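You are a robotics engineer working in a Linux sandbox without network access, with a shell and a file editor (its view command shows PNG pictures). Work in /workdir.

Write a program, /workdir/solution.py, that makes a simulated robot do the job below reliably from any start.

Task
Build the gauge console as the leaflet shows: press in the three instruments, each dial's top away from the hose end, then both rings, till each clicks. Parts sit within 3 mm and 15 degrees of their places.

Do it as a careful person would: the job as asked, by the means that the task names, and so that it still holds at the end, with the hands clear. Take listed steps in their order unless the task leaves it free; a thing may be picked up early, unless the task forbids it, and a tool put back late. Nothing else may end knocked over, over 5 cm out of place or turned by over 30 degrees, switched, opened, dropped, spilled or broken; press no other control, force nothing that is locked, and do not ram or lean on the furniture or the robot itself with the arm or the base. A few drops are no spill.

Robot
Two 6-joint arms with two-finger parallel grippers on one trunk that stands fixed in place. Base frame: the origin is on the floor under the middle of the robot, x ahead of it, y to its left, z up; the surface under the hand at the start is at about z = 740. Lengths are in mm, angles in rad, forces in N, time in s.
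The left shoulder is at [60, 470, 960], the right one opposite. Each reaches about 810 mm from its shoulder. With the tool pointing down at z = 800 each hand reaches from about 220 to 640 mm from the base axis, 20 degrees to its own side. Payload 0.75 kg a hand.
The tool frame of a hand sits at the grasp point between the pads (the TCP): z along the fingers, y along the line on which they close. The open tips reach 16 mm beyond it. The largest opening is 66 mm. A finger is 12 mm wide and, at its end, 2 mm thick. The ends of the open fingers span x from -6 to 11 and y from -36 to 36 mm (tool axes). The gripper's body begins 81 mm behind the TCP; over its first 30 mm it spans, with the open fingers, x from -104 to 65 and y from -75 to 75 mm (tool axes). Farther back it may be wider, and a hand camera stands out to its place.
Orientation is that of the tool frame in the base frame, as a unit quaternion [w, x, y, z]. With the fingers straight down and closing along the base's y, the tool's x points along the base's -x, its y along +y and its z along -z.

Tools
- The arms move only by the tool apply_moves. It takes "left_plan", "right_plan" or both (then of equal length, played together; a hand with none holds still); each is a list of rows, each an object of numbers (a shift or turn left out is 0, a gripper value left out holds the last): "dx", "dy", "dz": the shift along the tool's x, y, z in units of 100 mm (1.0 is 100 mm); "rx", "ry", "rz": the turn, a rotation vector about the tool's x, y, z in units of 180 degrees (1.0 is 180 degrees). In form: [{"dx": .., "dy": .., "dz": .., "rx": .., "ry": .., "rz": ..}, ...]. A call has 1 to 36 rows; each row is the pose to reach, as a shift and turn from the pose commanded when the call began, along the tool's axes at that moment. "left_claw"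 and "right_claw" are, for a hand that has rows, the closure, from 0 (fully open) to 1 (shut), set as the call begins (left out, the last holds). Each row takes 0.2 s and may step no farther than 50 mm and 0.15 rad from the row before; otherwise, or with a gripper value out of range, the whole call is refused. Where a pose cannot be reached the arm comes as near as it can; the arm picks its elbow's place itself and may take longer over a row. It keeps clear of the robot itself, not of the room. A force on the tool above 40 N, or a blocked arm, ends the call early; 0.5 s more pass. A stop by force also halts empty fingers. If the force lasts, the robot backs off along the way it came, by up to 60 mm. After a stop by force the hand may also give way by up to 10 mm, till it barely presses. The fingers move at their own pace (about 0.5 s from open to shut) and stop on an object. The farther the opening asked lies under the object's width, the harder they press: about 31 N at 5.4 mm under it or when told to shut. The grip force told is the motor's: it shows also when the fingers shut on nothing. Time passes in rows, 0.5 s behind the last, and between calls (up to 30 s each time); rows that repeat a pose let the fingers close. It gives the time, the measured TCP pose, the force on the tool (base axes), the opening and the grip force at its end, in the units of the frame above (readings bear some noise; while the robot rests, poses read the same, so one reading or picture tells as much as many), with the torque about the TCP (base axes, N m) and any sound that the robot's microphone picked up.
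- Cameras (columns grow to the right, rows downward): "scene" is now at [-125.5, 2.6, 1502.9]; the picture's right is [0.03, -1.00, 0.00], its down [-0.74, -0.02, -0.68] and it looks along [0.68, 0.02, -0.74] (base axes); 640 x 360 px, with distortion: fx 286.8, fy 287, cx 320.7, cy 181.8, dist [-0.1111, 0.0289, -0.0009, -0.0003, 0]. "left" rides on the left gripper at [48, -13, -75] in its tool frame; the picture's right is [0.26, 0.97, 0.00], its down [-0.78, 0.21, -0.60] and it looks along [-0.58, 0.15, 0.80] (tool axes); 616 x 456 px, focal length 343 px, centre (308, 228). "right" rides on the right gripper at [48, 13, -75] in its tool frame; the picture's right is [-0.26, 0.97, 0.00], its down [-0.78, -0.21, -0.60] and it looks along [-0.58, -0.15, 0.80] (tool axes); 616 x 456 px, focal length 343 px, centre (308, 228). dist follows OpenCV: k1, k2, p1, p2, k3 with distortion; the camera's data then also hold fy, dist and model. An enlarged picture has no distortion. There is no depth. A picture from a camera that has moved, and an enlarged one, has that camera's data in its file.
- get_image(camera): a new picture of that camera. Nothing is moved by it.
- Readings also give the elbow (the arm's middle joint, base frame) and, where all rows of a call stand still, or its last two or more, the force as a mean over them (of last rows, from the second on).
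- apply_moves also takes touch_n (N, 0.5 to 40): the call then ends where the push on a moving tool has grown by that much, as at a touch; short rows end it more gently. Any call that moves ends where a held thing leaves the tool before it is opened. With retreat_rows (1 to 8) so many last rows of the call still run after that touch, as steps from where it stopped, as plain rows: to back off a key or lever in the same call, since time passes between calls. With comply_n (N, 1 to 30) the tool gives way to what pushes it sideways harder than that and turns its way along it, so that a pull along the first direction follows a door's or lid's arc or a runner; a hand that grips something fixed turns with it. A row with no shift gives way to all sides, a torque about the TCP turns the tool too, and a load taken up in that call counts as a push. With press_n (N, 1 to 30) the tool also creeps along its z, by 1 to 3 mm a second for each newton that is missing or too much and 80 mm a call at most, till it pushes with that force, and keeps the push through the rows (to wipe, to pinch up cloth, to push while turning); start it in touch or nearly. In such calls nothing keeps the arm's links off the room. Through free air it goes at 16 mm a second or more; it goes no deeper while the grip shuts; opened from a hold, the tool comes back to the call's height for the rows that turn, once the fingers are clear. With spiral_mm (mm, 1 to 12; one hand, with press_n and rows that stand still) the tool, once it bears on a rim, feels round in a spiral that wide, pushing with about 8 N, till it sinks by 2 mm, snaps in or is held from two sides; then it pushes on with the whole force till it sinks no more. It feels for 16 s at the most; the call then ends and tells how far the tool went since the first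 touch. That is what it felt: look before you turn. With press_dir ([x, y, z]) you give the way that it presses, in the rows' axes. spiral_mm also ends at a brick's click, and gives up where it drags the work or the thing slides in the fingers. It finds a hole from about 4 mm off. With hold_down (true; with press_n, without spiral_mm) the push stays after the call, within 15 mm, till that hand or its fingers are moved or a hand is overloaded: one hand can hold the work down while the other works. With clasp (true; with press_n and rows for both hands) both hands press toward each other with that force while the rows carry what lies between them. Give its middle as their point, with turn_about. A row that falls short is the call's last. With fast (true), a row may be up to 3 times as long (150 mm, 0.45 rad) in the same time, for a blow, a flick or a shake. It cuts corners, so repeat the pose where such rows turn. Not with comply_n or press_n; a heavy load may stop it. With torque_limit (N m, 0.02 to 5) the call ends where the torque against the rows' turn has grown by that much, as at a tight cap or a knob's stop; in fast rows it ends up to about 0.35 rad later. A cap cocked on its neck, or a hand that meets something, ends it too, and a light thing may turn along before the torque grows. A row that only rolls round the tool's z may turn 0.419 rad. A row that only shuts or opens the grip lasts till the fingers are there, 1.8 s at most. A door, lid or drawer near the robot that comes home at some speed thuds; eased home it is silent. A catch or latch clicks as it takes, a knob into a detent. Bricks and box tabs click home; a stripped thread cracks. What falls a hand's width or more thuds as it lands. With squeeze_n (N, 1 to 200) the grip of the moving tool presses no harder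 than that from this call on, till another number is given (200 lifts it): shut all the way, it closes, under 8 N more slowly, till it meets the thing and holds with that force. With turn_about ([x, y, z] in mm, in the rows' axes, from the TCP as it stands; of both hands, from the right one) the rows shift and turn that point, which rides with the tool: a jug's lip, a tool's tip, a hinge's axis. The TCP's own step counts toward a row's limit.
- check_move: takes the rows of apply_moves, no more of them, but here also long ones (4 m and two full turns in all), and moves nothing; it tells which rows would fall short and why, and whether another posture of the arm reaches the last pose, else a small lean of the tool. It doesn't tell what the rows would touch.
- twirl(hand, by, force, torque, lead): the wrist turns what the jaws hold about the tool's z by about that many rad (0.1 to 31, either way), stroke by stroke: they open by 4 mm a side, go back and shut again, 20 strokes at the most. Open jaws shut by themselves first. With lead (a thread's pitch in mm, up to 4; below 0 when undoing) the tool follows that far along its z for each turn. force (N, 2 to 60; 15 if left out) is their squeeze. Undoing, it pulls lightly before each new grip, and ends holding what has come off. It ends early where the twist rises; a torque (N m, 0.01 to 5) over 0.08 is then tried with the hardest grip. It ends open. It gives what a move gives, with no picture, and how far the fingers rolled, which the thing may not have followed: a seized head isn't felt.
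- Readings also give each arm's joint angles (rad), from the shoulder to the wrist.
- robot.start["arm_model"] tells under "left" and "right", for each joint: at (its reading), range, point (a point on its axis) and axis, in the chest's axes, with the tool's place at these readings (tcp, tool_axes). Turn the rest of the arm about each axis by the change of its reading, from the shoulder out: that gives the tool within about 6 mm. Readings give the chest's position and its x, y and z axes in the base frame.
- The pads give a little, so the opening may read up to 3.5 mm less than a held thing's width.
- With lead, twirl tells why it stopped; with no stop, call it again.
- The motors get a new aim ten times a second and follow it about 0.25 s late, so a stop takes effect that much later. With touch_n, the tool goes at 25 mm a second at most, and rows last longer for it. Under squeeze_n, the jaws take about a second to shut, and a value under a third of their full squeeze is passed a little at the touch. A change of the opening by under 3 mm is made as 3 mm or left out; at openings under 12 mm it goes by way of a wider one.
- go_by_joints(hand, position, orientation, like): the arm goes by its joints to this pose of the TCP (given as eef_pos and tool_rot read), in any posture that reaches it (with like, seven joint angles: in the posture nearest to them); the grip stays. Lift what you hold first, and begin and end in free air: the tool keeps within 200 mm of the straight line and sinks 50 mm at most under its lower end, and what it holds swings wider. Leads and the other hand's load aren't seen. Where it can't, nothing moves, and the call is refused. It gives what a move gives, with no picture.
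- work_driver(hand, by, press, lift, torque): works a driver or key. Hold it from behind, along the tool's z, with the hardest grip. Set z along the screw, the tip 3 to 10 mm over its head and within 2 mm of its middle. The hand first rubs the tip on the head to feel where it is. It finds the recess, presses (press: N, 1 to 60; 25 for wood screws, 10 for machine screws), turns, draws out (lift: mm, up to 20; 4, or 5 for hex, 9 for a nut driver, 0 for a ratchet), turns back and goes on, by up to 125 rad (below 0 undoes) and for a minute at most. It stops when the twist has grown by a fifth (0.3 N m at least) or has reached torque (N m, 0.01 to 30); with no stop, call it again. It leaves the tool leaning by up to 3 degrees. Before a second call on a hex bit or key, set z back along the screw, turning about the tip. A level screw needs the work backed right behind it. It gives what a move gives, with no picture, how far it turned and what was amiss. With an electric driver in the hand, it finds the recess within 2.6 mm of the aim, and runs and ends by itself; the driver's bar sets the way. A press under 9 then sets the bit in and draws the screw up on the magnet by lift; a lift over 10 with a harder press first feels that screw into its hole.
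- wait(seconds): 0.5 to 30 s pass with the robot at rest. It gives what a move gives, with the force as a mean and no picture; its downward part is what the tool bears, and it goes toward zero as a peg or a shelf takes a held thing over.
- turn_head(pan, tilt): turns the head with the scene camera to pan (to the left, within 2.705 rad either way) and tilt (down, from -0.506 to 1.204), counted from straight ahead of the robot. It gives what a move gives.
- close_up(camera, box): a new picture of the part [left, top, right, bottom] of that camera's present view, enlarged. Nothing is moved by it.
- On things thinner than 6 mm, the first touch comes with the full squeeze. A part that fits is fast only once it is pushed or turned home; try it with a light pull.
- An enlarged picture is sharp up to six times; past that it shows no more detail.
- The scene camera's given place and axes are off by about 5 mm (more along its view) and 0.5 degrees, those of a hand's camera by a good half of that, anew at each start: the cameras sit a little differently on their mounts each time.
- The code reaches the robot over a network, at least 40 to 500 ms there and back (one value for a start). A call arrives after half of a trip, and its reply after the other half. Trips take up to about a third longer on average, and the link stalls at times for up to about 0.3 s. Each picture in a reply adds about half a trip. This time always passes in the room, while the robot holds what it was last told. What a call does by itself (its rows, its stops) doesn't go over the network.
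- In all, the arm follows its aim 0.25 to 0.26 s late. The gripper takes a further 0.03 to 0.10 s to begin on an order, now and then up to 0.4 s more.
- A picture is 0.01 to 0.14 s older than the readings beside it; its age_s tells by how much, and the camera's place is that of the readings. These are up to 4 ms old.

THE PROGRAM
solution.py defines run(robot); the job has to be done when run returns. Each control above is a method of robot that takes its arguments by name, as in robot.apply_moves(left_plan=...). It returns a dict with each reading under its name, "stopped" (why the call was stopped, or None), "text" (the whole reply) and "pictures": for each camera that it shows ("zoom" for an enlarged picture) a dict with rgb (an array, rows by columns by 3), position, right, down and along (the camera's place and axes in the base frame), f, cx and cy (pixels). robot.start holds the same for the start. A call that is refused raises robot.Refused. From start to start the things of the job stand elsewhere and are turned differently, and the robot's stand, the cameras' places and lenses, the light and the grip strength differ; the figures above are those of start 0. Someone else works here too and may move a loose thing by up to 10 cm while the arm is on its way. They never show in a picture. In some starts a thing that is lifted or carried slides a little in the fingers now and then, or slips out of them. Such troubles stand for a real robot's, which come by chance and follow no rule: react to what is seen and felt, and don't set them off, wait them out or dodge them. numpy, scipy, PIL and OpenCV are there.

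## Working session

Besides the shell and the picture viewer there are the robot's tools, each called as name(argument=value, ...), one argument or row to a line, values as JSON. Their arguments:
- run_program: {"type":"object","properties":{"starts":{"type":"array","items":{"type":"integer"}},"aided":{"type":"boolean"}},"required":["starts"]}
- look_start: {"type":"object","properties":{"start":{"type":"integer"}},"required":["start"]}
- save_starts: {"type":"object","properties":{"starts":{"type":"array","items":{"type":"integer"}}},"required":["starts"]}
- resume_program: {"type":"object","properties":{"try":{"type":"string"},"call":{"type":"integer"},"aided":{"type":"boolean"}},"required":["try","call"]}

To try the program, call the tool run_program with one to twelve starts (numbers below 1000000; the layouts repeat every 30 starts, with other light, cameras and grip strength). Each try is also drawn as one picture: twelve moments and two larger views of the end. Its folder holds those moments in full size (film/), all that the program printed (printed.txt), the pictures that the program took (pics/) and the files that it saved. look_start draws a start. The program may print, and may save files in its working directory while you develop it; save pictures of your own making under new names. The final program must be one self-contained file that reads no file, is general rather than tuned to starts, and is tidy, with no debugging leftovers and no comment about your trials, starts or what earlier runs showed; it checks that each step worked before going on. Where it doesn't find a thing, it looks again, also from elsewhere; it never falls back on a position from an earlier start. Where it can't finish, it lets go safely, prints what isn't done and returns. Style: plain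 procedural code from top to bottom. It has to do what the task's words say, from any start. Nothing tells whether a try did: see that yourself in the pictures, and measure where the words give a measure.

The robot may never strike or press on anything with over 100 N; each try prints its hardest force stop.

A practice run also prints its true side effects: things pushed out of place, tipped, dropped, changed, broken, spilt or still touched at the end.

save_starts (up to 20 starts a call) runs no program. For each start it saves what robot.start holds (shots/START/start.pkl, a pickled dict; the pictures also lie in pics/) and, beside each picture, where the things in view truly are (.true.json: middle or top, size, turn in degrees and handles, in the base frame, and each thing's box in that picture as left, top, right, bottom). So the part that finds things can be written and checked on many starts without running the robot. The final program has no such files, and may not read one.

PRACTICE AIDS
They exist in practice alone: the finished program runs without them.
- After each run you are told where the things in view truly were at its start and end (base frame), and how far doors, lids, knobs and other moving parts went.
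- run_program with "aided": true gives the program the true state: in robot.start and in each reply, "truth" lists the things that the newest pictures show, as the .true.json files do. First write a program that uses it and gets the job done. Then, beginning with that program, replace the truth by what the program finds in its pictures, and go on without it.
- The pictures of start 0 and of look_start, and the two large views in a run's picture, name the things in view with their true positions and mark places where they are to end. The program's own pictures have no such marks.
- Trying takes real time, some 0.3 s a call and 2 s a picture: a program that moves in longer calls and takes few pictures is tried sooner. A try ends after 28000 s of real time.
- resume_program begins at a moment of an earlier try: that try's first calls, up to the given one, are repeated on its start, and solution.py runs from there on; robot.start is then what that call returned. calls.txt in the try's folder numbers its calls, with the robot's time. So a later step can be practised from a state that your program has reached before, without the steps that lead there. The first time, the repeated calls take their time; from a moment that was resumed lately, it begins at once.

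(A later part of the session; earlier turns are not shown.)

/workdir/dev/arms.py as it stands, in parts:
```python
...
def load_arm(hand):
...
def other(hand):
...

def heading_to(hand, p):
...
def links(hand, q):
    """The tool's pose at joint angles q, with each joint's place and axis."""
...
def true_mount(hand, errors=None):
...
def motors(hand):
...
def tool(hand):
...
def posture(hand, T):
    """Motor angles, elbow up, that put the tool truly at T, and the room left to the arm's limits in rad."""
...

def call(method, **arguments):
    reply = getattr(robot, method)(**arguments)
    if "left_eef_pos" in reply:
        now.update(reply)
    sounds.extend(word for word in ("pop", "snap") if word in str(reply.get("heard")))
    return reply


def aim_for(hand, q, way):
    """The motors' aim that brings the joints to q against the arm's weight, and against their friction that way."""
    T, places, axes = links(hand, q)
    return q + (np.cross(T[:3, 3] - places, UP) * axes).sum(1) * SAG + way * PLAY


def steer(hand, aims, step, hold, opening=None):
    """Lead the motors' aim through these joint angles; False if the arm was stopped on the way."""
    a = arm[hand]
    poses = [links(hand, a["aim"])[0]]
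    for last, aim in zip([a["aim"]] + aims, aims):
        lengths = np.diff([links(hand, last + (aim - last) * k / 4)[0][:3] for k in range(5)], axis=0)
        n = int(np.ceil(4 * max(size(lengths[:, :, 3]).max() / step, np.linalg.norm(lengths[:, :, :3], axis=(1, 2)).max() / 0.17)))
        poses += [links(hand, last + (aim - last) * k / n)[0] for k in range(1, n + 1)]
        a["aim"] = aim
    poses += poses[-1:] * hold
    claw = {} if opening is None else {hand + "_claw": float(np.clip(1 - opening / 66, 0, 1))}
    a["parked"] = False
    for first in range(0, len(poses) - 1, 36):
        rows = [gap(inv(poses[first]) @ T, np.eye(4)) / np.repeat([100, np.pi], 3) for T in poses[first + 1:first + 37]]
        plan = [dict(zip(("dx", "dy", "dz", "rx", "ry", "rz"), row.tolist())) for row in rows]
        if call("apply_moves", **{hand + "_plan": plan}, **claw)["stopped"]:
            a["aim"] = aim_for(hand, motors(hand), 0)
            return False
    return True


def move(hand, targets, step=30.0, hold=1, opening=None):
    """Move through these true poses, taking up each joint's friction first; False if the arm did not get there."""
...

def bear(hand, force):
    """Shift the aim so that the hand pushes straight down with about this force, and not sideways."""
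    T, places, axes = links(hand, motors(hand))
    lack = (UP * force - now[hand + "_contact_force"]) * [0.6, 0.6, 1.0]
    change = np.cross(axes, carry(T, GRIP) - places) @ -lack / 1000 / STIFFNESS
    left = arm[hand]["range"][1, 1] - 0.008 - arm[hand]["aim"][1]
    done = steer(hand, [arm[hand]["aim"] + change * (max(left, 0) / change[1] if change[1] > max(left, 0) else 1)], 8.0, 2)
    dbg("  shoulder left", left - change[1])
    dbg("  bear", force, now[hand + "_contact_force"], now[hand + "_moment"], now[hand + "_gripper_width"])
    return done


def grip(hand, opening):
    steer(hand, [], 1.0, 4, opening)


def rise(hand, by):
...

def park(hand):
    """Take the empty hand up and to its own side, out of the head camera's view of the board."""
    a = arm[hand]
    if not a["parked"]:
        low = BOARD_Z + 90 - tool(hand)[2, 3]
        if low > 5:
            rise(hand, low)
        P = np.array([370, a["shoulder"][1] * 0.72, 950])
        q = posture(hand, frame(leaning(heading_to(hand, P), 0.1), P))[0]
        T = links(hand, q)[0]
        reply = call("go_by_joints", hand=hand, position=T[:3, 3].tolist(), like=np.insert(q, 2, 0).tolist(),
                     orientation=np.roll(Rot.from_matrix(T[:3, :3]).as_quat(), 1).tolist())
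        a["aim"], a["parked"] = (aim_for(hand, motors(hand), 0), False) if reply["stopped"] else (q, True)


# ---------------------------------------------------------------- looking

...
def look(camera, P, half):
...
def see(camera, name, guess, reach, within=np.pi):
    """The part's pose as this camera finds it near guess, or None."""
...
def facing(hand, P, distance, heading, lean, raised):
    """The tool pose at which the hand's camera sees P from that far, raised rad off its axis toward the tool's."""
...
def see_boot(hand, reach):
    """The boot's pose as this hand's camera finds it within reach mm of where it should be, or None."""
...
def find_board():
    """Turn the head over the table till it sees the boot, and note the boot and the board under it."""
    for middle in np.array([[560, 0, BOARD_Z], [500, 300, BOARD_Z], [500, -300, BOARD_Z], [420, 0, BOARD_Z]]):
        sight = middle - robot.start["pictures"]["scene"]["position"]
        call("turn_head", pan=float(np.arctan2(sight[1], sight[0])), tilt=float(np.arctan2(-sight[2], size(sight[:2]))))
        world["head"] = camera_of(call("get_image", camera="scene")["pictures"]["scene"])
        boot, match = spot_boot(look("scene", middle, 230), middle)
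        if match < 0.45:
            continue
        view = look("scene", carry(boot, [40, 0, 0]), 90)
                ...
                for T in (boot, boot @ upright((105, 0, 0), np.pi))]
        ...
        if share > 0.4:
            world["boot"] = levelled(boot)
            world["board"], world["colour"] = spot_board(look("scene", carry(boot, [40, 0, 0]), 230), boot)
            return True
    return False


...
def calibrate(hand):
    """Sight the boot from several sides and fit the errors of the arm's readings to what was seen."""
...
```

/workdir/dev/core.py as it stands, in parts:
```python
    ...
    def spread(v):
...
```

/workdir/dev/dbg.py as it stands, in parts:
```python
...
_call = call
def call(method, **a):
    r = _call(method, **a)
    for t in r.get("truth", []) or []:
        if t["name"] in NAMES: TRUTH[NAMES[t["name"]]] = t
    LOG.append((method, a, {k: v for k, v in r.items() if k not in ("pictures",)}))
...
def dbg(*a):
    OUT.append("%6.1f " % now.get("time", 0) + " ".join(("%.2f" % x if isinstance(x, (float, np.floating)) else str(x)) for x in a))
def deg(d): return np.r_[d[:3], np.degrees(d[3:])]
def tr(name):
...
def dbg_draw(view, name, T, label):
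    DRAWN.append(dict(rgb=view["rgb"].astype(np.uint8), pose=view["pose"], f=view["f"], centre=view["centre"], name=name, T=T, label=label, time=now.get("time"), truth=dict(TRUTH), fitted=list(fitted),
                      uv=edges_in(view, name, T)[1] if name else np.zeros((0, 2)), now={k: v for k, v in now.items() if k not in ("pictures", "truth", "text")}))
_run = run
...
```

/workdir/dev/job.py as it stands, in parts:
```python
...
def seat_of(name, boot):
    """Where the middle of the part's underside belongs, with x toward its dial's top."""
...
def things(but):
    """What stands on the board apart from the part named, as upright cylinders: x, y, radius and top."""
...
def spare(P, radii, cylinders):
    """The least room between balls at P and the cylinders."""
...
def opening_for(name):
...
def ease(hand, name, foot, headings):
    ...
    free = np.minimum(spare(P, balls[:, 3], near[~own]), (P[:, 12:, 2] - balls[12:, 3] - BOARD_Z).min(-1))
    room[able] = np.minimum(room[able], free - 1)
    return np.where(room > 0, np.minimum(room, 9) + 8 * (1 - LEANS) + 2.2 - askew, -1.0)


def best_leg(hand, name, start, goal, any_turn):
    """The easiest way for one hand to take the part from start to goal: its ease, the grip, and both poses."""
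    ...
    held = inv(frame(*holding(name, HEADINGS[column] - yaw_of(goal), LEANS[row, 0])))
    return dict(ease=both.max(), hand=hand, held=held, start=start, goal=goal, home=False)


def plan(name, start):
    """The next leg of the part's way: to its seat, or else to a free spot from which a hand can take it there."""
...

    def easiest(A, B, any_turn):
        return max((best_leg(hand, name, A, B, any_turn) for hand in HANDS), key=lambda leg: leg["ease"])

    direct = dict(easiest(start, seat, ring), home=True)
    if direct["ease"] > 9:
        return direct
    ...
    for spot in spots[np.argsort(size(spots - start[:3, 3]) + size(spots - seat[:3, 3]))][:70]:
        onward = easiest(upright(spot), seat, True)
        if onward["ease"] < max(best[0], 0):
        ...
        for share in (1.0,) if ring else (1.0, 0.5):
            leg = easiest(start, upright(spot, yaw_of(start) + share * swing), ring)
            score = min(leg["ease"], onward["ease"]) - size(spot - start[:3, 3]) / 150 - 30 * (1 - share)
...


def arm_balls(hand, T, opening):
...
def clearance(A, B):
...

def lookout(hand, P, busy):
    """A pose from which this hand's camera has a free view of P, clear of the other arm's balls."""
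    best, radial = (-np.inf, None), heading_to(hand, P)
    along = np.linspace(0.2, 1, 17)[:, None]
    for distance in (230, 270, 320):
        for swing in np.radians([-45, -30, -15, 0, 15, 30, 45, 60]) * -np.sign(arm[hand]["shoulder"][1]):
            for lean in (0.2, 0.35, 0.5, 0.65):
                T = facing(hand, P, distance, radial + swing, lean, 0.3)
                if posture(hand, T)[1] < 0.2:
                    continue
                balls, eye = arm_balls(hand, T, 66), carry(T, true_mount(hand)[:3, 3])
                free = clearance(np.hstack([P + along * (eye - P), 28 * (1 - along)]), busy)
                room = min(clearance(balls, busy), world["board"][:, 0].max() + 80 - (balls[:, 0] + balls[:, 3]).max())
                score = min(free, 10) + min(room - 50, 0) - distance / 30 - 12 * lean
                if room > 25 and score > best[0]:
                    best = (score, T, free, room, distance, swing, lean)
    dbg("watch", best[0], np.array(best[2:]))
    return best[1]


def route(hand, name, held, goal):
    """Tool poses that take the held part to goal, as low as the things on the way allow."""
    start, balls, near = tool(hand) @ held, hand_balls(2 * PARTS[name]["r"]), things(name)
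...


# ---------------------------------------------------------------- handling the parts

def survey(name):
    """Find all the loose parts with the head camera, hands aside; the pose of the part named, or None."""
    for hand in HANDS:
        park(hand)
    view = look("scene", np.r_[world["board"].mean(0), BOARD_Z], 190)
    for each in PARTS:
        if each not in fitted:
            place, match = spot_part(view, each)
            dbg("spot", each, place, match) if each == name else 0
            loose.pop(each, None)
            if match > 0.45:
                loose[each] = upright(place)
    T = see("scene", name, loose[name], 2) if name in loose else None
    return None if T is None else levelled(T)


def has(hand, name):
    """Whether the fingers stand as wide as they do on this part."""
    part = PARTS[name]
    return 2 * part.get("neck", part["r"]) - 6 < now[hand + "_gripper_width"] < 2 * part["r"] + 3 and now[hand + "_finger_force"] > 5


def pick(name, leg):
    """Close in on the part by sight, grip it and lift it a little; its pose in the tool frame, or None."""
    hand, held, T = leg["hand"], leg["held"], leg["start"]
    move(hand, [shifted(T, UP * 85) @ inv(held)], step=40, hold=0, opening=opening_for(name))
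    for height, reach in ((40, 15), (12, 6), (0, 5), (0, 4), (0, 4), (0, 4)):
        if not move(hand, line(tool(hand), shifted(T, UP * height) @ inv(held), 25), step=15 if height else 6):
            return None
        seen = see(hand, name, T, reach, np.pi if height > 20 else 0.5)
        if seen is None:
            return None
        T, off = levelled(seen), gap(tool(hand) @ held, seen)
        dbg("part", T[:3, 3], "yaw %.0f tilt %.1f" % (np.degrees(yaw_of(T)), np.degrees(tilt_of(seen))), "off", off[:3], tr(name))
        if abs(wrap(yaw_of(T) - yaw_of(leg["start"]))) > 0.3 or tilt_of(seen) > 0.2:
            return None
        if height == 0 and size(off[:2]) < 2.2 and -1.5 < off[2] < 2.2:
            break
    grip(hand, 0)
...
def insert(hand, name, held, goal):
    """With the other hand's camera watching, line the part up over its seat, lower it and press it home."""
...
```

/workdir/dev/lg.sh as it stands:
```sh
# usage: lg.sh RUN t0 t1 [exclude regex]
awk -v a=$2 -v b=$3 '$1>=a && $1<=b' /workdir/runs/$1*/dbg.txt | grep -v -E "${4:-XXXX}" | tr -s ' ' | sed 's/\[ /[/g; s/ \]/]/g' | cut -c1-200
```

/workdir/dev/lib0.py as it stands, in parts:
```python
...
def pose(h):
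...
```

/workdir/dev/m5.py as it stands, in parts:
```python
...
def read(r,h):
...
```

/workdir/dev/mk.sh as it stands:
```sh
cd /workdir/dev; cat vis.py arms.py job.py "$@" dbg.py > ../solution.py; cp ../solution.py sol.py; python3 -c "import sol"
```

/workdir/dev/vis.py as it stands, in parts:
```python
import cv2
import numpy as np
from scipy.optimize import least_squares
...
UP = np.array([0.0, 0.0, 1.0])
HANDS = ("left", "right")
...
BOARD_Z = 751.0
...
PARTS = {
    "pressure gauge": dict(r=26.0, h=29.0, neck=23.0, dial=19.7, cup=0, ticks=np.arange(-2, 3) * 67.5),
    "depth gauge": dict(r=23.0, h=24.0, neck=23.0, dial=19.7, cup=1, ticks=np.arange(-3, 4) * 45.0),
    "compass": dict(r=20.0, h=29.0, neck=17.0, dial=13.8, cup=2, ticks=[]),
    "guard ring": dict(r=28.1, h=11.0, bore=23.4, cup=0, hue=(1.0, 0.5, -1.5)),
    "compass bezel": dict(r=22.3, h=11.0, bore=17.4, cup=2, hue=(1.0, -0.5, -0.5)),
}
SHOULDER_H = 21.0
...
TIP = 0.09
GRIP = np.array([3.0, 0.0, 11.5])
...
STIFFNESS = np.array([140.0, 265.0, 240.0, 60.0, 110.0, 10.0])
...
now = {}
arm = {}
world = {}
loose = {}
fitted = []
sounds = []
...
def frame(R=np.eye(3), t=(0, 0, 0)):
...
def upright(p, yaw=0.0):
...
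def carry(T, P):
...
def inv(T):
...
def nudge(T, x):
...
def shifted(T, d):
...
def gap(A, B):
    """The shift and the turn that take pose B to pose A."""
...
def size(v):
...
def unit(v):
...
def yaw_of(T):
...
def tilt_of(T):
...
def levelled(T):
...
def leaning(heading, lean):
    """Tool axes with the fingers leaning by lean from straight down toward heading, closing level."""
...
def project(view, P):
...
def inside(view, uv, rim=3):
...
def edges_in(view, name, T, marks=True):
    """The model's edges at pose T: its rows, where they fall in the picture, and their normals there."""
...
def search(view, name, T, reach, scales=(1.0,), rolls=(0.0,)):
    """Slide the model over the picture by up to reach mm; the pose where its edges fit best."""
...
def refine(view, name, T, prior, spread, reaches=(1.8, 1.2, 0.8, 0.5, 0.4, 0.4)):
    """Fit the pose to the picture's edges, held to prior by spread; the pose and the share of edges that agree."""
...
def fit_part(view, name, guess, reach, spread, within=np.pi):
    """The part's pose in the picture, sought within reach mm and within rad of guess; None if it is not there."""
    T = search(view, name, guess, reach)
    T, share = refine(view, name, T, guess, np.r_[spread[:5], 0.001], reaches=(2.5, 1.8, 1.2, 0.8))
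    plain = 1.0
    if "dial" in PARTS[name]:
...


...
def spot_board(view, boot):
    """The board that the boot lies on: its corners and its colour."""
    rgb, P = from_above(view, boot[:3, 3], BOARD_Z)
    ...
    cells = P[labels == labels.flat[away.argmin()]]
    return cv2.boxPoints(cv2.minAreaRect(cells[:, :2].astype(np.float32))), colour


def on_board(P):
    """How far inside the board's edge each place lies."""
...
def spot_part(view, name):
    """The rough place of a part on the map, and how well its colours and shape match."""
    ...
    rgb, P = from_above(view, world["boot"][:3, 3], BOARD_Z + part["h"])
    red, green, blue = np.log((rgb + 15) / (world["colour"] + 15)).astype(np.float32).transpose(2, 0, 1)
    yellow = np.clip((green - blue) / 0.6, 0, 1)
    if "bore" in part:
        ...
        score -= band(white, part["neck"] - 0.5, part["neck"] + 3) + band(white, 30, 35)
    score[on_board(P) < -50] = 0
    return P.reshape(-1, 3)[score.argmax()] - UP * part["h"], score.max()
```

```bash
cd /workdir/dev; sh lg.sh 015_start4 158 172 | cut -c1-150; python3 - <<'EOF'
s = open("arms.py").read()

a = s.index("def call("); b = s.index("def aim_for(")
s = s[:a] + '''def call(method, **arguments):
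    try:
        reply = getattr(robot, method)(**arguments)
    except robot.Refused as why:
        return dict(stopped=str(why), text="")
    if "left_eef_pos" in reply:
        now.update(reply)
    sounds.extend(re.findall("snap|pop", str(reply.get("heard"))))
    return reply


def caught():
    """How many parts have clicked in and not popped out again."""
    return sounds.count("snap") - sounds.count("pop")


''' + s[b:]

s = s.replace('''def steer(''', '''def set_aim(hand, aim):
    """Give the motors this aim outright, so that the rows of later moves count from a known pose."""
    T = links(hand, aim)[0]
    reply = call("go_by_joints", hand=hand, position=T[:3, 3].tolist(), like=np.insert(aim, 2, 0).tolist(),
                 orientation=np.roll(Rot.from_matrix(T[:3, :3]).as_quat(), 1).tolist())
    arm[hand]["aim"] = aim_for(hand, motors(hand), 0) if reply["stopped"] else aim
    return not reply["stopped"]


def steer(''', 1)
s = s.replace('''        if call("apply_moves", **{hand + "_plan": plan}, **claw)["stopped"]:
            a["aim"] = aim_for(hand, motors(hand), 0)
            return False
''','''        reply = call("apply_moves", **{hand + "_plan": plan}, **claw)
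        if reply["stopped"] or "out of reach" in reply["text"]:
            set_aim(hand, aim_for(hand, motors(hand), 0))
            return False
''')
a = s.index("def bear("); b = s.index("def grip(")
s = s[:a] + '''def bear(hand, force):
    """Shift the aim so that the hand pushes straight down with about this force, and not sideways."""
    a = arm[hand]
    T, places, axes = links(hand, motors(hand))
    lack = (UP * force - now[hand + "_contact_force"]) * [0.6, 0.6, 1.0]
    change = np.cross(axes, carry(T, GRIP) - places) @ -lack / 1000 / STIFFNESS
    shoulder_room = max(a["range"][1, 1] - 0.006 - a["aim"][1], 1e-6)
    done = steer(hand, [a["aim"] + change / max(1.0, change[1] / shoulder_room)], 8.0, 2)
    dbg("  bear", force, now[hand + "_contact_force"], now[hand + "_gripper_width"], "room %.3f" % (shoulder_room - change[1]), now.get("heard"))
    return done


''' + s[b:]
a = s.index("def park("); b = s.index("# ---------------------------------------------------------------- looking")
s = s[:a] + '''def park(hand):
    """Take the empty hand up and to its own side, out of the head camera's view of the board."""
    a = arm[hand]
    if not a["parked"]:
        low = BOARD_Z + 90 - tool(hand)[2, 3]
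        if low > 15:
            rise(hand, low)
        P = np.array([370, a["shoulder"][1] * 0.72, 950])
        T = frame(leaning(heading_to(hand, P), 0.1), P)
        a["parked"] = set_aim(hand, posture(hand, T)[0]) or move(hand, [T], step=40)


''' + s[b:]
s = s.replace('''            world["boot"] = levelled(boot)
            world["board"], world["colour"] = spot_board(''','''            world["boot"] = levelled(boot)
            world["board"] = spot_board(''')
open("arms.py","w").write(s)

v = open("vis.py").read()
v = v.replace("import cv2\n", "import re\n\nimport cv2\n",1)
v = v.replace('''"""The board that the boot lies on: its corners and its colour."""''','''"""The corners of the board that the boot lies on."""''')
v = v.replace("cells[:, :2].astype(np.float32))), colour", "cells[:, :2].astype(np.float32)))")
v = v.replace('''    red, green, blue = np.log((rgb + 15) / (world["colour"] + 15)).astype(np.float32).transpose(2, 0, 1)
''','''    margin = np.where(inside(view, project(view, P)), on_board(P), -np.inf)
    board = rgb[margin > 0]
    board = np.median(board[board.sum(1) >= np.median(board.sum(1)) * 0.8], 0)
    red, green, blue = np.log((rgb + 15) / (board + 15)).astype(np.float32).transpose(2, 0, 1)
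''')
v = v.replace("    score[on_board(P) < -50] = 0\n", "    score[margin < -50] = 0\n")
v = v.replace('''    T = search(view, name, guess, reach)
    T, share = refine(view, name, T, guess, np.r_[spread[:5], 0.001], reaches=(2.5, 1.8, 1.2, 0.8))
''','''    T = search(view, name, guess, reach, (1, 0.88, 0.94, 1.07) if reach > 15 else (1,))
    T, share = refine(view, name, T, guess, np.r_[spread[:5], 0.001], reaches=(2.5, 1.8, 1.2, 0.8))
''')
open("vis.py","w").write(v)

j = open("job.py").read()
j = j.replace("room[able] = np.minimum(room[able], free - 1)", "room[able] = np.minimum(room[able], 2 * free)")
a = j.index("def lookout("); b = j.index("def route(")
j = j[:a] + '''def lookout(hand, P, busy):
    """A pose from which this hand's camera has a free view of P, clear of the other arm now and when it is busy there."""
    best, radial = (-np.inf, None), heading_to(hand, P)
    along, avoid = np.linspace(0.2, 1, 17)[:, None], np.vstack([busy, arm_balls(other(hand), tool(other(hand)), 66)])
    for distance in (230, 270, 320):
        for swing in np.radians([-45, -30, -15, 0, 15, 30, 45, 60]) * -np.sign(arm[hand]["shoulder"][1]):
            for lean in (0.2, 0.35, 0.5, 0.65):
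                T = facing(hand, P, distance, radial + swing, lean, 0.3)
                if posture(hand, T)[1] < 0.2:
                    continue
                balls, eye = arm_balls(hand, T, 66), carry(T, true_mount(hand)[:3, 3])
                free = clearance(np.hstack([P + along * (eye - P), 28 * (1 - along)]), busy)
                room = min(clearance(balls, avoid), world["board"][:, 0].max() + 80 - (balls[:, 0] + balls[:, 3]).max())
                score = min(free, 10) + min(room - 50, 0) - distance / 30 - 12 * lean
                if room > 25 and score > best[0]:
                    best = (score, T)
                    dbg_keep("watch", "%.1f free %.1f room %.0f d %d swing %.2f lean %.2f" % (score, free, room, distance, swing, lean))
    dbg_flush()
    return best[1]


''' + j[b:]
a = j.index("# ---------------------------------------------------------------- handling the parts")
j = j[:a] + '''# ---------------------------------------------------------------- handling the parts

def spot_loose(camera, P):
    """Note where this camera shows the loose parts around P; the names of those that it shows."""
    view = look(camera, P, 190)
    spots = {name: spot_part(view, name) for name in PARTS if name not in fitted}
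    dbg("spots", camera, [(n[:9], p[:2].round().astype(int).tolist(), round(float(m), 2)) for n, (p, m) in spots.items()])
    dbg_draw(view, None, None, "survey")
    shown = {name: upright(place) for name, (place, match) in spots.items() if match > 0.45}
    loose.update(shown)
    return list(shown)


def survey(name):
    """Look for the part with the head camera, then from above with the hands' cameras; its pose, or None."""
    middle = np.r_[world["board"].mean(0), BOARD_Z]
    for camera, aside in (("scene", 0), ("left", 40), ("right", -40), ("left", 190), ("right", -190)):
        P = middle + [0, aside, 0]
        for hand in HANDS:
            if hand != camera:
                park(hand)
        if camera == "scene" or move(camera, [facing(camera, P, 300, heading_to(camera, P), 0.3, 0.0)], step=40, opening=66):
            T = see(camera, name, loose[name], 3) if name in spot_loose(camera, P) else None
            if T is not None:
                return T
    return None


def has(hand, name):
    """Whether the fingers stand as wide as they do on this part."""
    part = PARTS[name]
    return 2 * part.get("neck", part["r"]) - 6 < now[hand + "_gripper_width"] < 2 * part["r"] + 3 and now[hand + "_finger_force"] > 5


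def check_grip(camera, name, leg):
    """See where the part really sits in the fingers and note it in the leg; its pose, or None if it is gone."""
    hand = leg["hand"]
    seen = see(camera, name, tool(hand) @ leg["held"], 8, 0.5) if has(hand, name) else None
    if seen is not None:
        dbg("grip by", camera, deg(gap(seen, tool(hand) @ leg["held"])), "from planned", deg(gap(inv(leg["planned"]) @ inv(tool(hand)) @ seen, np.eye(4))))
        leg["held"] = inv(tool(hand)) @ seen
    return seen


def hover(name, leg):
    """Bring the open hand over the part; the part's pose as the hand's camera sees it there, or None."""
    hand, T = leg["hand"], leg["start"]
    path = [shifted(T, UP * height) @ inv(leg["held"]) for height in (85, 42)]
    return see(hand, name, T, 25) if move(hand, path, step=30, opening=opening_for(name)) else None


def take(name, leg, T):
    """Close in on the part at T by sight and grip it; whether the fingers hold it."""
    hand, held = leg["hand"], leg["held"]
    back = unit(UP - unit((T @ inv(held))[:3, 2] * [1, 1, 0]))
    for distances in [(16,)] + [(0,)] + [(14, 0)] * 6:
        if not move(hand, [shifted(T, back * distance) @ inv(held) for distance in distances], step=8):
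            return False
        seen = see(hand, name, T, 6, 0.5)
        if seen is None:
            return False
        T, off = levelled(seen), gap(tool(hand) @ held, seen)
        dbg("part", T[:3, 3], "yaw %.0f tilt %.1f" % (np.degrees(yaw_of(T)), np.degrees(tilt_of(seen))), "off", off[:3], tr(name))
        if size(off[:2]) < 2.2 and -1.3 < off[2] < 1.8:
            break
    grip(hand, 0)
    dbg("width", now[hand + "_gripper_width"], now[hand + "_finger_force"])
    leg["held"] = inv(tool(hand)) @ T
    leg["held"][1, 3] = 0
    return has(hand, name)


def well_held(leg):
    """Whether the part sits in the fingers as planned, so that they can press it home without touching the boot."""
    slip = inv(leg["planned"]) @ leg["held"]
    return -4 < slip[2, 3] < 2.2 and size(slip[:2, 3]) < 6 and tilt_of(slip) < 0.12


def let_go(hand, name):
    grip(hand, opening_for(name) - 4 * (opening_for(name) < 66))
    rise(hand, 45)


def set_down(name, leg, goal):
    """Carry the part to a spot, lower it till it stands and let it go."""
    hand = leg["hand"]
    if move(hand, route(hand, name, leg["held"], shifted(goal, UP * 12)), step=20):
        check_grip(hand, name, leg)
    for depth in (1, 2, 4):
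        if has(hand, name) and (tool(hand) @ leg["held"])[2, 3] > goal[2, 3] + 1:
            move(hand, [shifted(goal, -UP * depth) @ inv(leg["held"])], step=6)
    let_go(hand, name)


def press_home(hand):
    """Push down ever harder till it clicks, then ease off."""
    before = caught()
    for force in (12, 17, 21, 25, 28, 31, 33, 34):
        if caught() > before or not bear(hand, force):
            break
    for force in (13, 5):
        if now[hand + "_contact_force"][2] > force:
            bear(hand, force)


def way_in(name, seat, held):
    """Poses of the part on its way into the seat: tipped, it hooks over the rim with its low edge, slides up to the wall and levels."""
    back = -unit((seat @ inv(held))[:3, 2] * [1, 1, 0])
    toward, entry = -back if "bore" in PARTS[name] else back, PARTS[name]["entry"]
    steps = ((-3.5, entry + 7, TIP), (-3.5, entry - 3, TIP), (2.5, entry - 6, TIP), (0.5, entry - 10, 0))
    return [nudge(seat, np.r_[toward * along + UP * height, np.cross(UP, back) * tip]) for along, height, tip in steps]


def watch_seat(name, leg):
    """Set the free hand's camera to watch the part's seat; the seat's pose as it sees it, or None."""
    hand, eye, part = leg["hand"], other(leg["hand"]), PARTS[name]
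    busy = np.vstack([arm_balls(hand, shifted(leg["goal"], UP * z) @ inv(leg["held"]), 2 * part["r"]) for z in (0, 30)])
    W = lookout(eye, leg["goal"][:3, 3] + UP * part["h"], busy)
    boot = see_boot(eye, 12) if W is not None and move(eye, [shifted(W, UP * 30), W], step=40, hold=3, opening=66) else None
    if boot is None:
        return None
    dbg("boot by watcher", deg(gap(boot, world["boot"])))
    if "bore" not in part:
        return levelled(seat_of(name, boot))
    below = next(each for each in fitted if PARTS[each]["cup"] == part["cup"])
    seen = see(eye, below, seat_of(below, boot), 4, 0.5)
    dbg("below", None if seen is None else deg(gap(seen, seat_of(below, boot))))
    return None if seen is None else upright(carry(seen, UP * SHOULDER_H), yaw_of(leg["goal"]))


def enter(name, leg, seat):
    """Line the part up over its seat under the other hand's camera and work it in; whether it went in."""
    hand, eye, poses = leg["hand"], other(leg["hand"]), way_in(name, seat, leg["held"])
    path = route(hand, name, leg["held"], shifted(poses[0], UP * 6))
    for _ in range(12):
        seen = check_grip(eye, name, leg) if move(hand, path, step=20 if len(path) > 1 else 5, hold=2) else None
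        if seen is None or tilt_of(inv(leg["planned"]) @ leg["held"]) > 0.2:
            return False
        off = gap(seen, poses[0])
        dbg("at", deg(off), tr(name))
        if size(off[:2]) < 2 and size(off[3:5]) < 0.035 and abs(off[5]) < 0.08 and off[2] > -5:
            if not (move(hand, [T @ inv(leg["held"]) for T in poses[1:]], step=4) and bear(hand, 7) and has(hand, name)):
                return False
            seen = see(eye, name, tool(hand) @ leg["held"], 8, 0.5)
            dbg("in", None if seen is None else deg(gap(seen, seat)), "model", gap(tool(hand) @ leg["held"], seat)[:3], tr(name))
            if seen is not None and gap(seen, seat)[2] < PARTS[name]["entry"] - 3.5:
                return True
        path = [poses[0] @ inv(leg["held"])]
    return False


def install(name, leg):
    """Put the held part into its seat, press it home and let go; whether it clicked and is seen to sit right."""
    hand, snaps = leg["hand"], sounds.count("snap")
    seat = watch_seat(name, leg)
    if seat is None or not enter(name, leg, seat):
        return False
    press_home(hand)
    let_go(hand, name)
    seen = see(other(hand), name, seat, 6, 0.5)
    dbg("seated", sounds, None if seen is None else deg(gap(seen, seat)), tr(name))
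    return sounds.count("snap") > snaps and seen is not None and size(gap(seen, seat)[:3]) < 7 and abs(gap(seen, seat)[5]) < 0.2


def press_again():
    """If a part has popped loose, press the seated parts once more; whether all have clicked."""
    for name in 2 * fitted:
        covered = any(PARTS[each]["cup"] == PARTS[name]["cup"] for each in fitted[fitted.index(name) + 1:])
        if caught() < len(fitted) and not covered:
            seat = seat_of(name, world["boot"])
            leg = easiest_leg(name, seat, seat, "bore" in PARTS[name])
            dbg("PRESS AGAIN", name, leg["hand"], leg["ease"])
            park(other(leg["hand"]))
            seen = hover(name, leg) if leg["ease"] > 0 else None
            if seen is not None and take(name, leg, upright(seen[:3, 3], yaw_of(leg["start"]))):
                press_home(leg["hand"])
            let_go(leg["hand"], name)
    return caught() >= len(fitted)


def fit(name):
    """Bring one part into its seat, looking for it afresh after every leg and every mishap; whether it got there."""
    start = None
    for _ in range(12):
        start = survey(name) if start is None else start
        leg = None if start is None else plan(name, levelled(start))
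        if leg is None:
            start = None
            continue
        hand = leg["hand"]
        dbg("PLAN", name, hand, "home" if leg["home"] else "stage", "ease %.1f" % leg["ease"], "lean %.0f" % np.degrees(np.arccos(-leg["held"][2, 2])), leg["start"][:3, 3], leg["goal"][:3, 3], "%.0f %.0f" % (np.degrees(yaw_of(leg["start"])), np.degrees(yaw_of(leg["goal"]))))
        park(other(hand))
        start = hover(name, leg)
        dbg("hover", None if start is None else deg(gap(start, leg["start"])), tr(name))
        if start is None or size(gap(start, leg["start"])[:3]) > 15 or abs(gap(start, leg["start"])[5]) > 0.25:
            continue
        place, start = levelled(start), None
        if take(name, leg, place) and rise(hand, 18) and check_grip(hand, name, leg) is not None and well_held(leg):
            spot_loose("scene", np.r_[world["board"].mean(0), BOARD_Z])
            if leg["home"] and install(name, leg):
                fitted.append(name)
                loose.pop(name)
                return press_again()
            if not leg["home"] and spare(leg["goal"][None, :3, 3], PARTS[name]["r"], things(name)) > 5:
                place = leg["goal"]
        if has(hand, name):
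            set_down(name, leg, place)
        elif now[hand + "_gripper_width"] < 2 * PARTS[name]["r"] + 3:
            rise(hand, 25)
    return False


def run(given):
    global robot
    robot = given
    now.update(robot.start)
    for hand in HANDS:
        load_arm(hand)
        park(hand)
    if find_board() and all([calibrate(hand) for hand in HANDS]):
        all(fit(name) for name in PARTS)
    for hand in HANDS:
        park(hand)
    missing = [name for name in PARTS if name not in fitted]
    if missing or caught() < len(fitted):
        print("Not done: " + ", ".join(missing or ["one part has not clicked home"]))
    else:
        print("The console is built.")

'''
j = j.replace('''    return dict(ease=both.max(), hand=hand, held=held, start=start, goal=goal, home=False)
''','''    return dict(ease=both.max(), hand=hand, planned=held, held=held, start=start, goal=goal, home=False)


def easiest_leg(name, start, goal, any_turn):
    return max((best_leg(hand, name, start, goal, any_turn) for hand in HANDS), key=lambda leg: leg["ease"])
''')
j = j.replace('''
    def easiest(A, B, any_turn):
        return max((best_leg(hand, name, A, B, any_turn) for hand in HANDS), key=lambda leg: leg["ease"])

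''','')
j = j.replace("easiest(start, seat","easiest_leg(name, start, seat").replace("easiest(upright(spot)","easiest_leg(name, upright(spot)").replace("easiest(start, upright","easiest_leg(name, start, upright")
open("job.py","w").write(j)
v = open("vis.py").read()
for n in ("pressure gauge","depth gauge","compass"):
    pass
v = v.replace("cup=0, ticks","cup=0, entry=10.8, ticks").replace("cup=1, ticks","cup=1, entry=10.8, ticks").replace("cup=2, ticks","cup=2, entry=10.8, ticks").replace("cup=0, hue","cup=0, entry=8.0, hue").replace("cup=2, hue","cup=2, entry=8.0, hue")
open("vis.py","w").write(v)
d = open("dbg.py").read()
d = d.replace("def deg(d)", '''KEEP = []
def dbg_keep(*a): KEEP[:] = a
def dbg_flush(): dbg(*KEEP); KEEP[:] = []
def deg(d)''')
d = d.replace('''r = _call(method, **a)
''','''r = _call(method, **a)
    if "heard" not in r: now.pop("heard", None)
''')
d = d.replace("uv=edges_in(view, name, T)[1] if name else", "uv=edges_in(view, name, T)[1] if name is not None else")
open("dbg.py","w").write(d)
EOF
sh mk.sh; python3 t_plan.py | tr -s ' '
```

```text
 158.5 spot compass [570.64 -179.08 751.] 0.66
 158.5 PLAN compass right stage ease 17.2 lean 10 [513.03 -101.89 751.] 29.10 -23.79
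 163.8 mv r err [-2.4 -3.1 -1.7 -0.2 0.2 -0.] way [1 1 -1 1 1 -1] dq [-3 -10 25 0 -9 -3] F [-4.9, -1.9, 0.2]
 165.8 mv r err [-1.3 -1.3 -2.4 -0.1 0.1 0.2] way [1 1 1 0 -1 -1] dq [-1 -2 12 1 -7 -6] F [0.7, 0.1, 1.1]
 169.1 mv r err [0.2 -0.3 -2.3 -0.1 0.2 -0.1] way [0 -1 -1 0 1 1] dq [0 6 -4 -1 1 2] F [1.0, 0.7, -1.9]
 171.1 spot compass [557.14 -99.58 751.] 0.74
 171.1 PLAN compass right stage ease 17.3 lean 10 [533.03 -81.89 751.] 27.71 -17.79
pressure gauge left True ease 16.0 lean 20 [525. 20.] 0 [ 0.66 0.78 1.34 -0.24 0.72 0.65] [ 0.74 1.06 0.77 0.13 0.98 -0.36] 0.0s
 0.0 watch -5.8 free 9.1 room 59 d 320 swing 0.79 lean 0.35 [ 513.08 -109.8 981.82]
depth gauge right True ease 10.6 lean 42 [583. 20.] 0 [ 0.93 1.05 0.96 -0.79 1.23 1.85] [ 0.81 1.14 0.75 -0.36 0.57 0.52] 0.0s
 0.0 watch -14.2 free 4.2 room 133 d 320 swing -0.79 lean 0.65 [554.9 199.78 928.14]
compass right False ease 17.3 lean 10 [ 505. -100.] -12 [ 0.5 0.93 1.03 0.09 1.03 -0.48] [ 0.72 0.91 1.07 -0.1 1.02 0.56] 1.6s
compass left True ease 10.6 lean 50 [635. 20.] 0 [ 0.96 1.11 0.9 -0.58 0.32 0.7 ] [ 0.7 1.13 0.85 -0.43 0.33 0.53] 0.0s
 0.0 watch -10.7 free 7.8 room 105 d 320 swing 0.79 lean 0.65 [ 605.29 -159.65 934.84]
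guard ring left True ease 16.4 lean 20 [525. 20.] 0 [ 0.44 0.83 1.31 -0.01 0.66 0.02] [ 0.77 1.03 0.8 -0.02 0.96 0.05] 0.0s
 0.0 watch -8.5 free 14.8 room 108 d 320 swing 1.05 lean 0.65 [ 561.84 -158.32 937.84]
compass bezel right False ease 15.8 lean 24 [485. -80.] 6 [ 0.59 1.11 0.75 0.02 0.86 -0.04] [ 0.74 0.77 1.43 -0.01 0.52 0.02] 1.3s
compass bezel left True ease 12.1 lean 48 [635. 20.] 0 [ 1.02 1.08 1. -0.92 0.46 1.21] [ 0.67 1.11 0.83 -0.09 0.37 0.12] 0.0s
 0.0 watch -12.0 free 6.5 room 105 d 320 swing 0.79 lean 0.65 [ 605.29 -159.65 937.84]
```

run_program(
  starts=[0,2,3,5,6,7],
  aided=true,
)

```text
start 0: the program ran to its end; ended at 386 s after 268 calls; force stops 0; side effects: none; picture: runs/017_start0/film.png
truly, at the start (base frame, mm): pressure gauge capsule middle [530.0, 145.0, 765.0], turned -40.0 degrees; depth gauge capsule middle [510.0, -100.0, 763.0], turned -155.0 degrees; compass capsule middle [565.0, -175.0, 765.0], turned -60.0 degrees; gauge guard ring middle [590.0, 225.0, 756.0], turned 90.0 degrees; compass bezel middle [610.0, -95.0, 756.0], turned 90.0 degrees; console boot middle [560.0, 20.0, 760.0], turned -90.0 degrees; console job board middle [565.0, 20.0, 750.0], turned -90.0 degrees; blue hose middle [502.0, -405.0, 744.0]
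truly, at the end (base frame, mm): pressure gauge capsule middle [526.0, 20.0, 772.0], turned -90.0 degrees; depth gauge capsule middle [584.0, 20.0, 769.0], turned -91.0 degrees; compass capsule middle [636.0, 19.0, 772.0], turned -92.0 degrees; gauge guard ring middle [526.0, 20.0, 785.0], turned 69.0 degrees; compass bezel middle [636.0, 19.0, 784.0], turned 74.0 degrees; blue hose middle [502.0, -405.0, 744.0]; red hose middle [502.0, -523.0, 744.0]; blue hose plug middle [607.0, -373.0, 747.0], turned -90.0 degrees; blue hose plug middle [607.0, -437.0, 747.0], turned -90.0 degrees; red hose plug middle [607.0, -491.0, 747.0], turned -90.0 degrees; red hose plug middle [607.0, -555.0, 747.0], turned -90.0 degrees; green hose middle [502.0, -641.0, 744.0]; green hose plug middle [607.0, -609.0, 747.0], turned -90.0 degrees; console boot middle [561.0, 20.0, 760.0], turned -91.0 degrees; console job board middle [565.0, 20.0, 750.0], turned -90.0 degrees
The console is built.

start 2: the program ran to its end; ended at 430 s after 259 calls; force stops 0; side effects: none; picture: runs/017_start2/film.png
truly, at the start (base frame, mm): pressure gauge capsule middle [530.0, 145.0, 765.0], turned -40.0 degrees; depth gauge capsule middle [510.0, -100.0, 763.0], turned -155.0 degrees; compass capsule middle [565.0, -175.0, 765.0], turned -60.0 degrees; gauge guard ring middle [590.0, 225.0, 756.0], turned 90.0 degrees; compass bezel middle [610.0, -95.0, 756.0], turned 90.0 degrees; console boot middle [560.0, 20.0, 760.0], turned -90.0 degrees; console job board middle [565.0, 20.0, 750.0], turned -90.0 degrees; blue hose middle [502.0, -405.0, 744.0]; blue hose plug middle [607.0, -373.0, 747.0], turned -90.0 degrees; blue hose plug middle [607.0, -437.0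, 747.0], turned -90.0 degrees
truly, at the end (base frame, mm): pressure gauge capsule middle [525.0, 20.0, 772.0], turned -91.0 degrees; depth gauge capsule middle [583.0, 19.0, 769.0], turned -91.0 degrees; compass capsule middle [635.0, 18.0, 772.0], turned -91.0 degrees; gauge guard ring middle [525.0, 20.0, 785.0], turned 71.0 degrees; compass bezel middle [635.0, 18.0, 784.0], turned 71.0 degrees; blue hose middle [502.0, -405.0, 744.0]; red hose middle [502.0, -523.0, 744.0]; blue hose plug middle [607.0, -373.0, 747.0], turned -90.0 degrees; red hose plug middle [607.0, -555.0, 747.0], turned -90.0 degrees; green hose middle [502.0, -641.0, 744.0]; green hose plug middle [607.0, -609.0, 747.0], turned -90.0 degrees; console boot middle [560.0, 19.0, 760.0], turned -91.0 degrees; console job board middle [565.0, 20.0, 750.0], turned -90.0 degrees
The console is built.

start 3: the program ran to its end; ended at 564 s after 378 calls; force stops 0; side effects: none; picture: runs/017_start3/film.png
truly, at the start (base frame, mm): pressure gauge capsule middle [530.0, 145.0, 765.0], turned -40.0 degrees; depth gauge capsule middle [510.0, -100.0, 763.0], turned -155.0 degrees; compass capsule middle [565.0, -175.0, 765.0], turned -60.0 degrees; gauge guard ring middle [590.0, 225.0, 756.0], turned 90.0 degrees; compass bezel middle [610.0, -95.0, 756.0], turned 90.0 degrees; console boot middle [560.0, 20.0, 760.0], turned -90.0 degrees; console job board middle [565.0, 20.0, 750.0], turned -90.0 degrees
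truly, at the end (base frame, mm): pressure gauge capsule middle [523.0, 21.0, 772.0], turned -90.0 degrees; depth gauge capsule middle [581.0, 20.0, 769.0], turned -90.0 degrees; compass capsule middle [516.0, -98.0, 765.0], turned -108.0 degrees; gauge guard ring middle [590.0, 225.0, 756.0], turned 90.0 degrees; compass bezel middle [610.0, -95.0, 756.0], turned 90.0 degrees; blue hose middle [502.0, -405.0, 744.0]; red hose middle [502.0, -523.0, 744.0]; blue hose plug middle [608.0, -373.0, 747.0], turned -90.0 degrees; red hose plug middle [608.0, -555.0, 747.0], turned -90.0 degrees; green hose middle [503.0, -641.0, 744.0]; green hose plug middle [608.0, -609.0, 747.0], turned -90.0 degrees; console boot middle [558.0, 21.0, 760.0], turned -90.0 degrees; console job board middle [565.0, 20.0, 750.0], turned -90.0 degrees; green hose plug middle [608.0, -673.0, 747.0], turned -90.0 degrees
Not done: compass, guard ring, compass bezel

start 5: the program ran to its end; ended at 642 s after 426 calls; force stops 0; side effects: none; picture: runs/017_start5/film.png
truly, at the start (base frame, mm): pressure gauge capsule middle [530.0, 145.0, 765.0], turned -40.0 degrees; depth gauge capsule middle [510.0, -100.0, 763.0], turned -155.0 degrees; compass capsule middle [565.0, -175.0, 765.0], turned -60.0 degrees; gauge guard ring middle [590.0, 225.0, 756.0], turned 90.0 degrees; compass bezel middle [610.0, -95.0, 756.0], turned 90.0 degrees; console boot middle [560.0, 20.0, 760.0], turned -90.0 degrees; console job board middle [565.0, 20.0, 750.0], turned -90.0 degrees; blue hose middle [502.0, -405.0, 744.0]; blue hose plug middle [607.0, -373.0, 747.0], turned -90.0 degrees
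truly, at the end (base frame, mm): pressure gauge capsule middle [524.0, 21.0, 772.0], turned -90.0 degrees; depth gauge capsule middle [501.0, -99.0, 763.0], turned -153.0 degrees; compass capsule middle [565.0, -175.0, 765.0], turned -60.0 degrees; gauge guard ring middle [590.0, 225.0, 756.0], turned 90.0 degrees; compass bezel middle [610.0, -95.0, 756.0], turned 90.0 degrees; blue hose middle [502.0, -405.0, 744.0]; red hose middle [502.0, -523.0, 744.0]; blue hose plug middle [607.0, -373.0, 747.0], turned -90.0 degrees; red hose plug middle [607.0, -491.0, 747.0], turned -90.0 degrees; green hose middle [502.0, -641.0, 744.0]; green hose plug middle [607.0, -609.0, 747.0], turned -90.0 degrees; console boot middle [559.0, 20.0, 760.0], turned -92.0 degrees; console job board middle [565.0, 20.0, 750.0], turned -90.0 degrees
Not done: depth gauge, compass, guard ring, compass bezel

start 6: the program ran to its end; ended at 537 s after 419 calls; force stops 0; side effects: none; picture: runs/017_start6/film.png
truly, at the start (base frame, mm): pressure gauge capsule middle [530.0, 145.0, 765.0], turned -40.0 degrees; depth gauge capsule middle [510.0, -100.0, 763.0], turned -155.0 degrees; compass capsule middle [565.0, -175.0, 765.0], turned -60.0 degrees; gauge guard ring middle [590.0, 225.0, 756.0], turned 90.0 degrees; compass bezel middle [610.0, -95.0, 756.0], turned 90.0 degrees; console boot middle [560.0, 20.0, 760.0], turned -90.0 degrees; console job board middle [565.0, 20.0, 750.0], turned -90.0 degrees; blue hose middle [502.0, -405.0, 744.0]; blue hose plug middle [607.0, -373.0, 747.0], turned -90.0 degrees
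truly, at the end (base frame, mm): pressure gauge capsule middle [524.0, 21.0, 772.0], turned -91.0 degrees; depth gauge capsule middle [505.0, -90.0, 763.0], turned -157.0 degrees; compass capsule middle [565.0, -175.0, 765.0], turned -60.0 degrees; gauge guard ring middle [590.0, 225.0, 756.0], turned 90.0 degrees; compass bezel middle [610.0, -95.0, 756.0], turned 90.0 degrees; blue hose middle [502.0, -405.0, 744.0]; red hose middle [502.0, -523.0, 744.0]; blue hose plug middle [607.0, -373.0, 747.0], turned -90.0 degrees; blue hose plug middle [607.0, -437.0, 747.0], turned -90.0 degrees; red hose plug middle [607.0, -491.0, 747.0], turned -90.0 degrees; red hose plug middle [607.0, -555.0, 747.0], turned -90.0 degrees; green hose middle [502.0, -641.0, 744.0]; green hose plug middle [607.0, -609.0, 747.0], turned -90.0 degrees; console boot middle [559.0, 20.0, 760.0], turned -91.0 degrees; console job board middle [565.0, 20.0, 750.0], turned -90.0 degrees
Not done: depth gauge, compass, guard ring, compass bezel

start 7: the program ran to its end; ended at 386 s after 248 calls; force stops 0; side effects: none; picture: runs/017_start7/film.png
truly, at the start (base frame, mm): pressure gauge capsule middle [530.0, 145.0, 765.0], turned -40.0 degrees; depth gauge capsule middle [510.0, -100.0, 763.0], turned -155.0 degrees; compass capsule middle [565.0, -175.0, 765.0], turned -60.0 degrees; gauge guard ring middle [590.0, 225.0, 756.0], turned 90.0 degrees; compass bezel middle [610.0, -95.0, 756.0], turned 90.0 degrees; console boot middle [560.0, 20.0, 760.0], turned -90.0 degrees; console job board middle [565.0, 20.0, 750.0], turned -90.0 degrees
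truly, at the end (base frame, mm): pressure gauge capsule middle [525.0, 21.0, 772.0], turned -91.0 degrees; depth gauge capsule middle [583.0, 20.0, 769.0], turned -91.0 degrees; compass capsule middle [635.0, 18.0, 772.0], turned -93.0 degrees; gauge guard ring middle [525.0, 21.0, 785.0], turned 70.0 degrees; compass bezel middle [635.0, 18.0, 784.0], turned 71.0 degrees; blue hose middle [502.0, -405.0, 744.0]; red hose middle [502.0, -523.0, 744.0]; blue hose plug middle [607.0, -373.0, 747.0], turned -90.0 degrees; blue hose plug middle [607.0, -437.0, 747.0], turned -90.0 degrees; red hose plug middle [607.0, -491.0, 747.0], turned -90.0 degrees; red hose plug middle [607.0, -555.0, 747.0], turned -90.0 degrees; green hose middle [502.0, -641.0, 744.0]; green hose plug middle [607.0, -609.0, 747.0], turned -90.0 degrees; console boot middle [560.0, 20.0, 760.0], turned -92.0 degrees; console job board middle [565.0, 20.0, 750.0], turned -90.0 degrees
The console is built.
```

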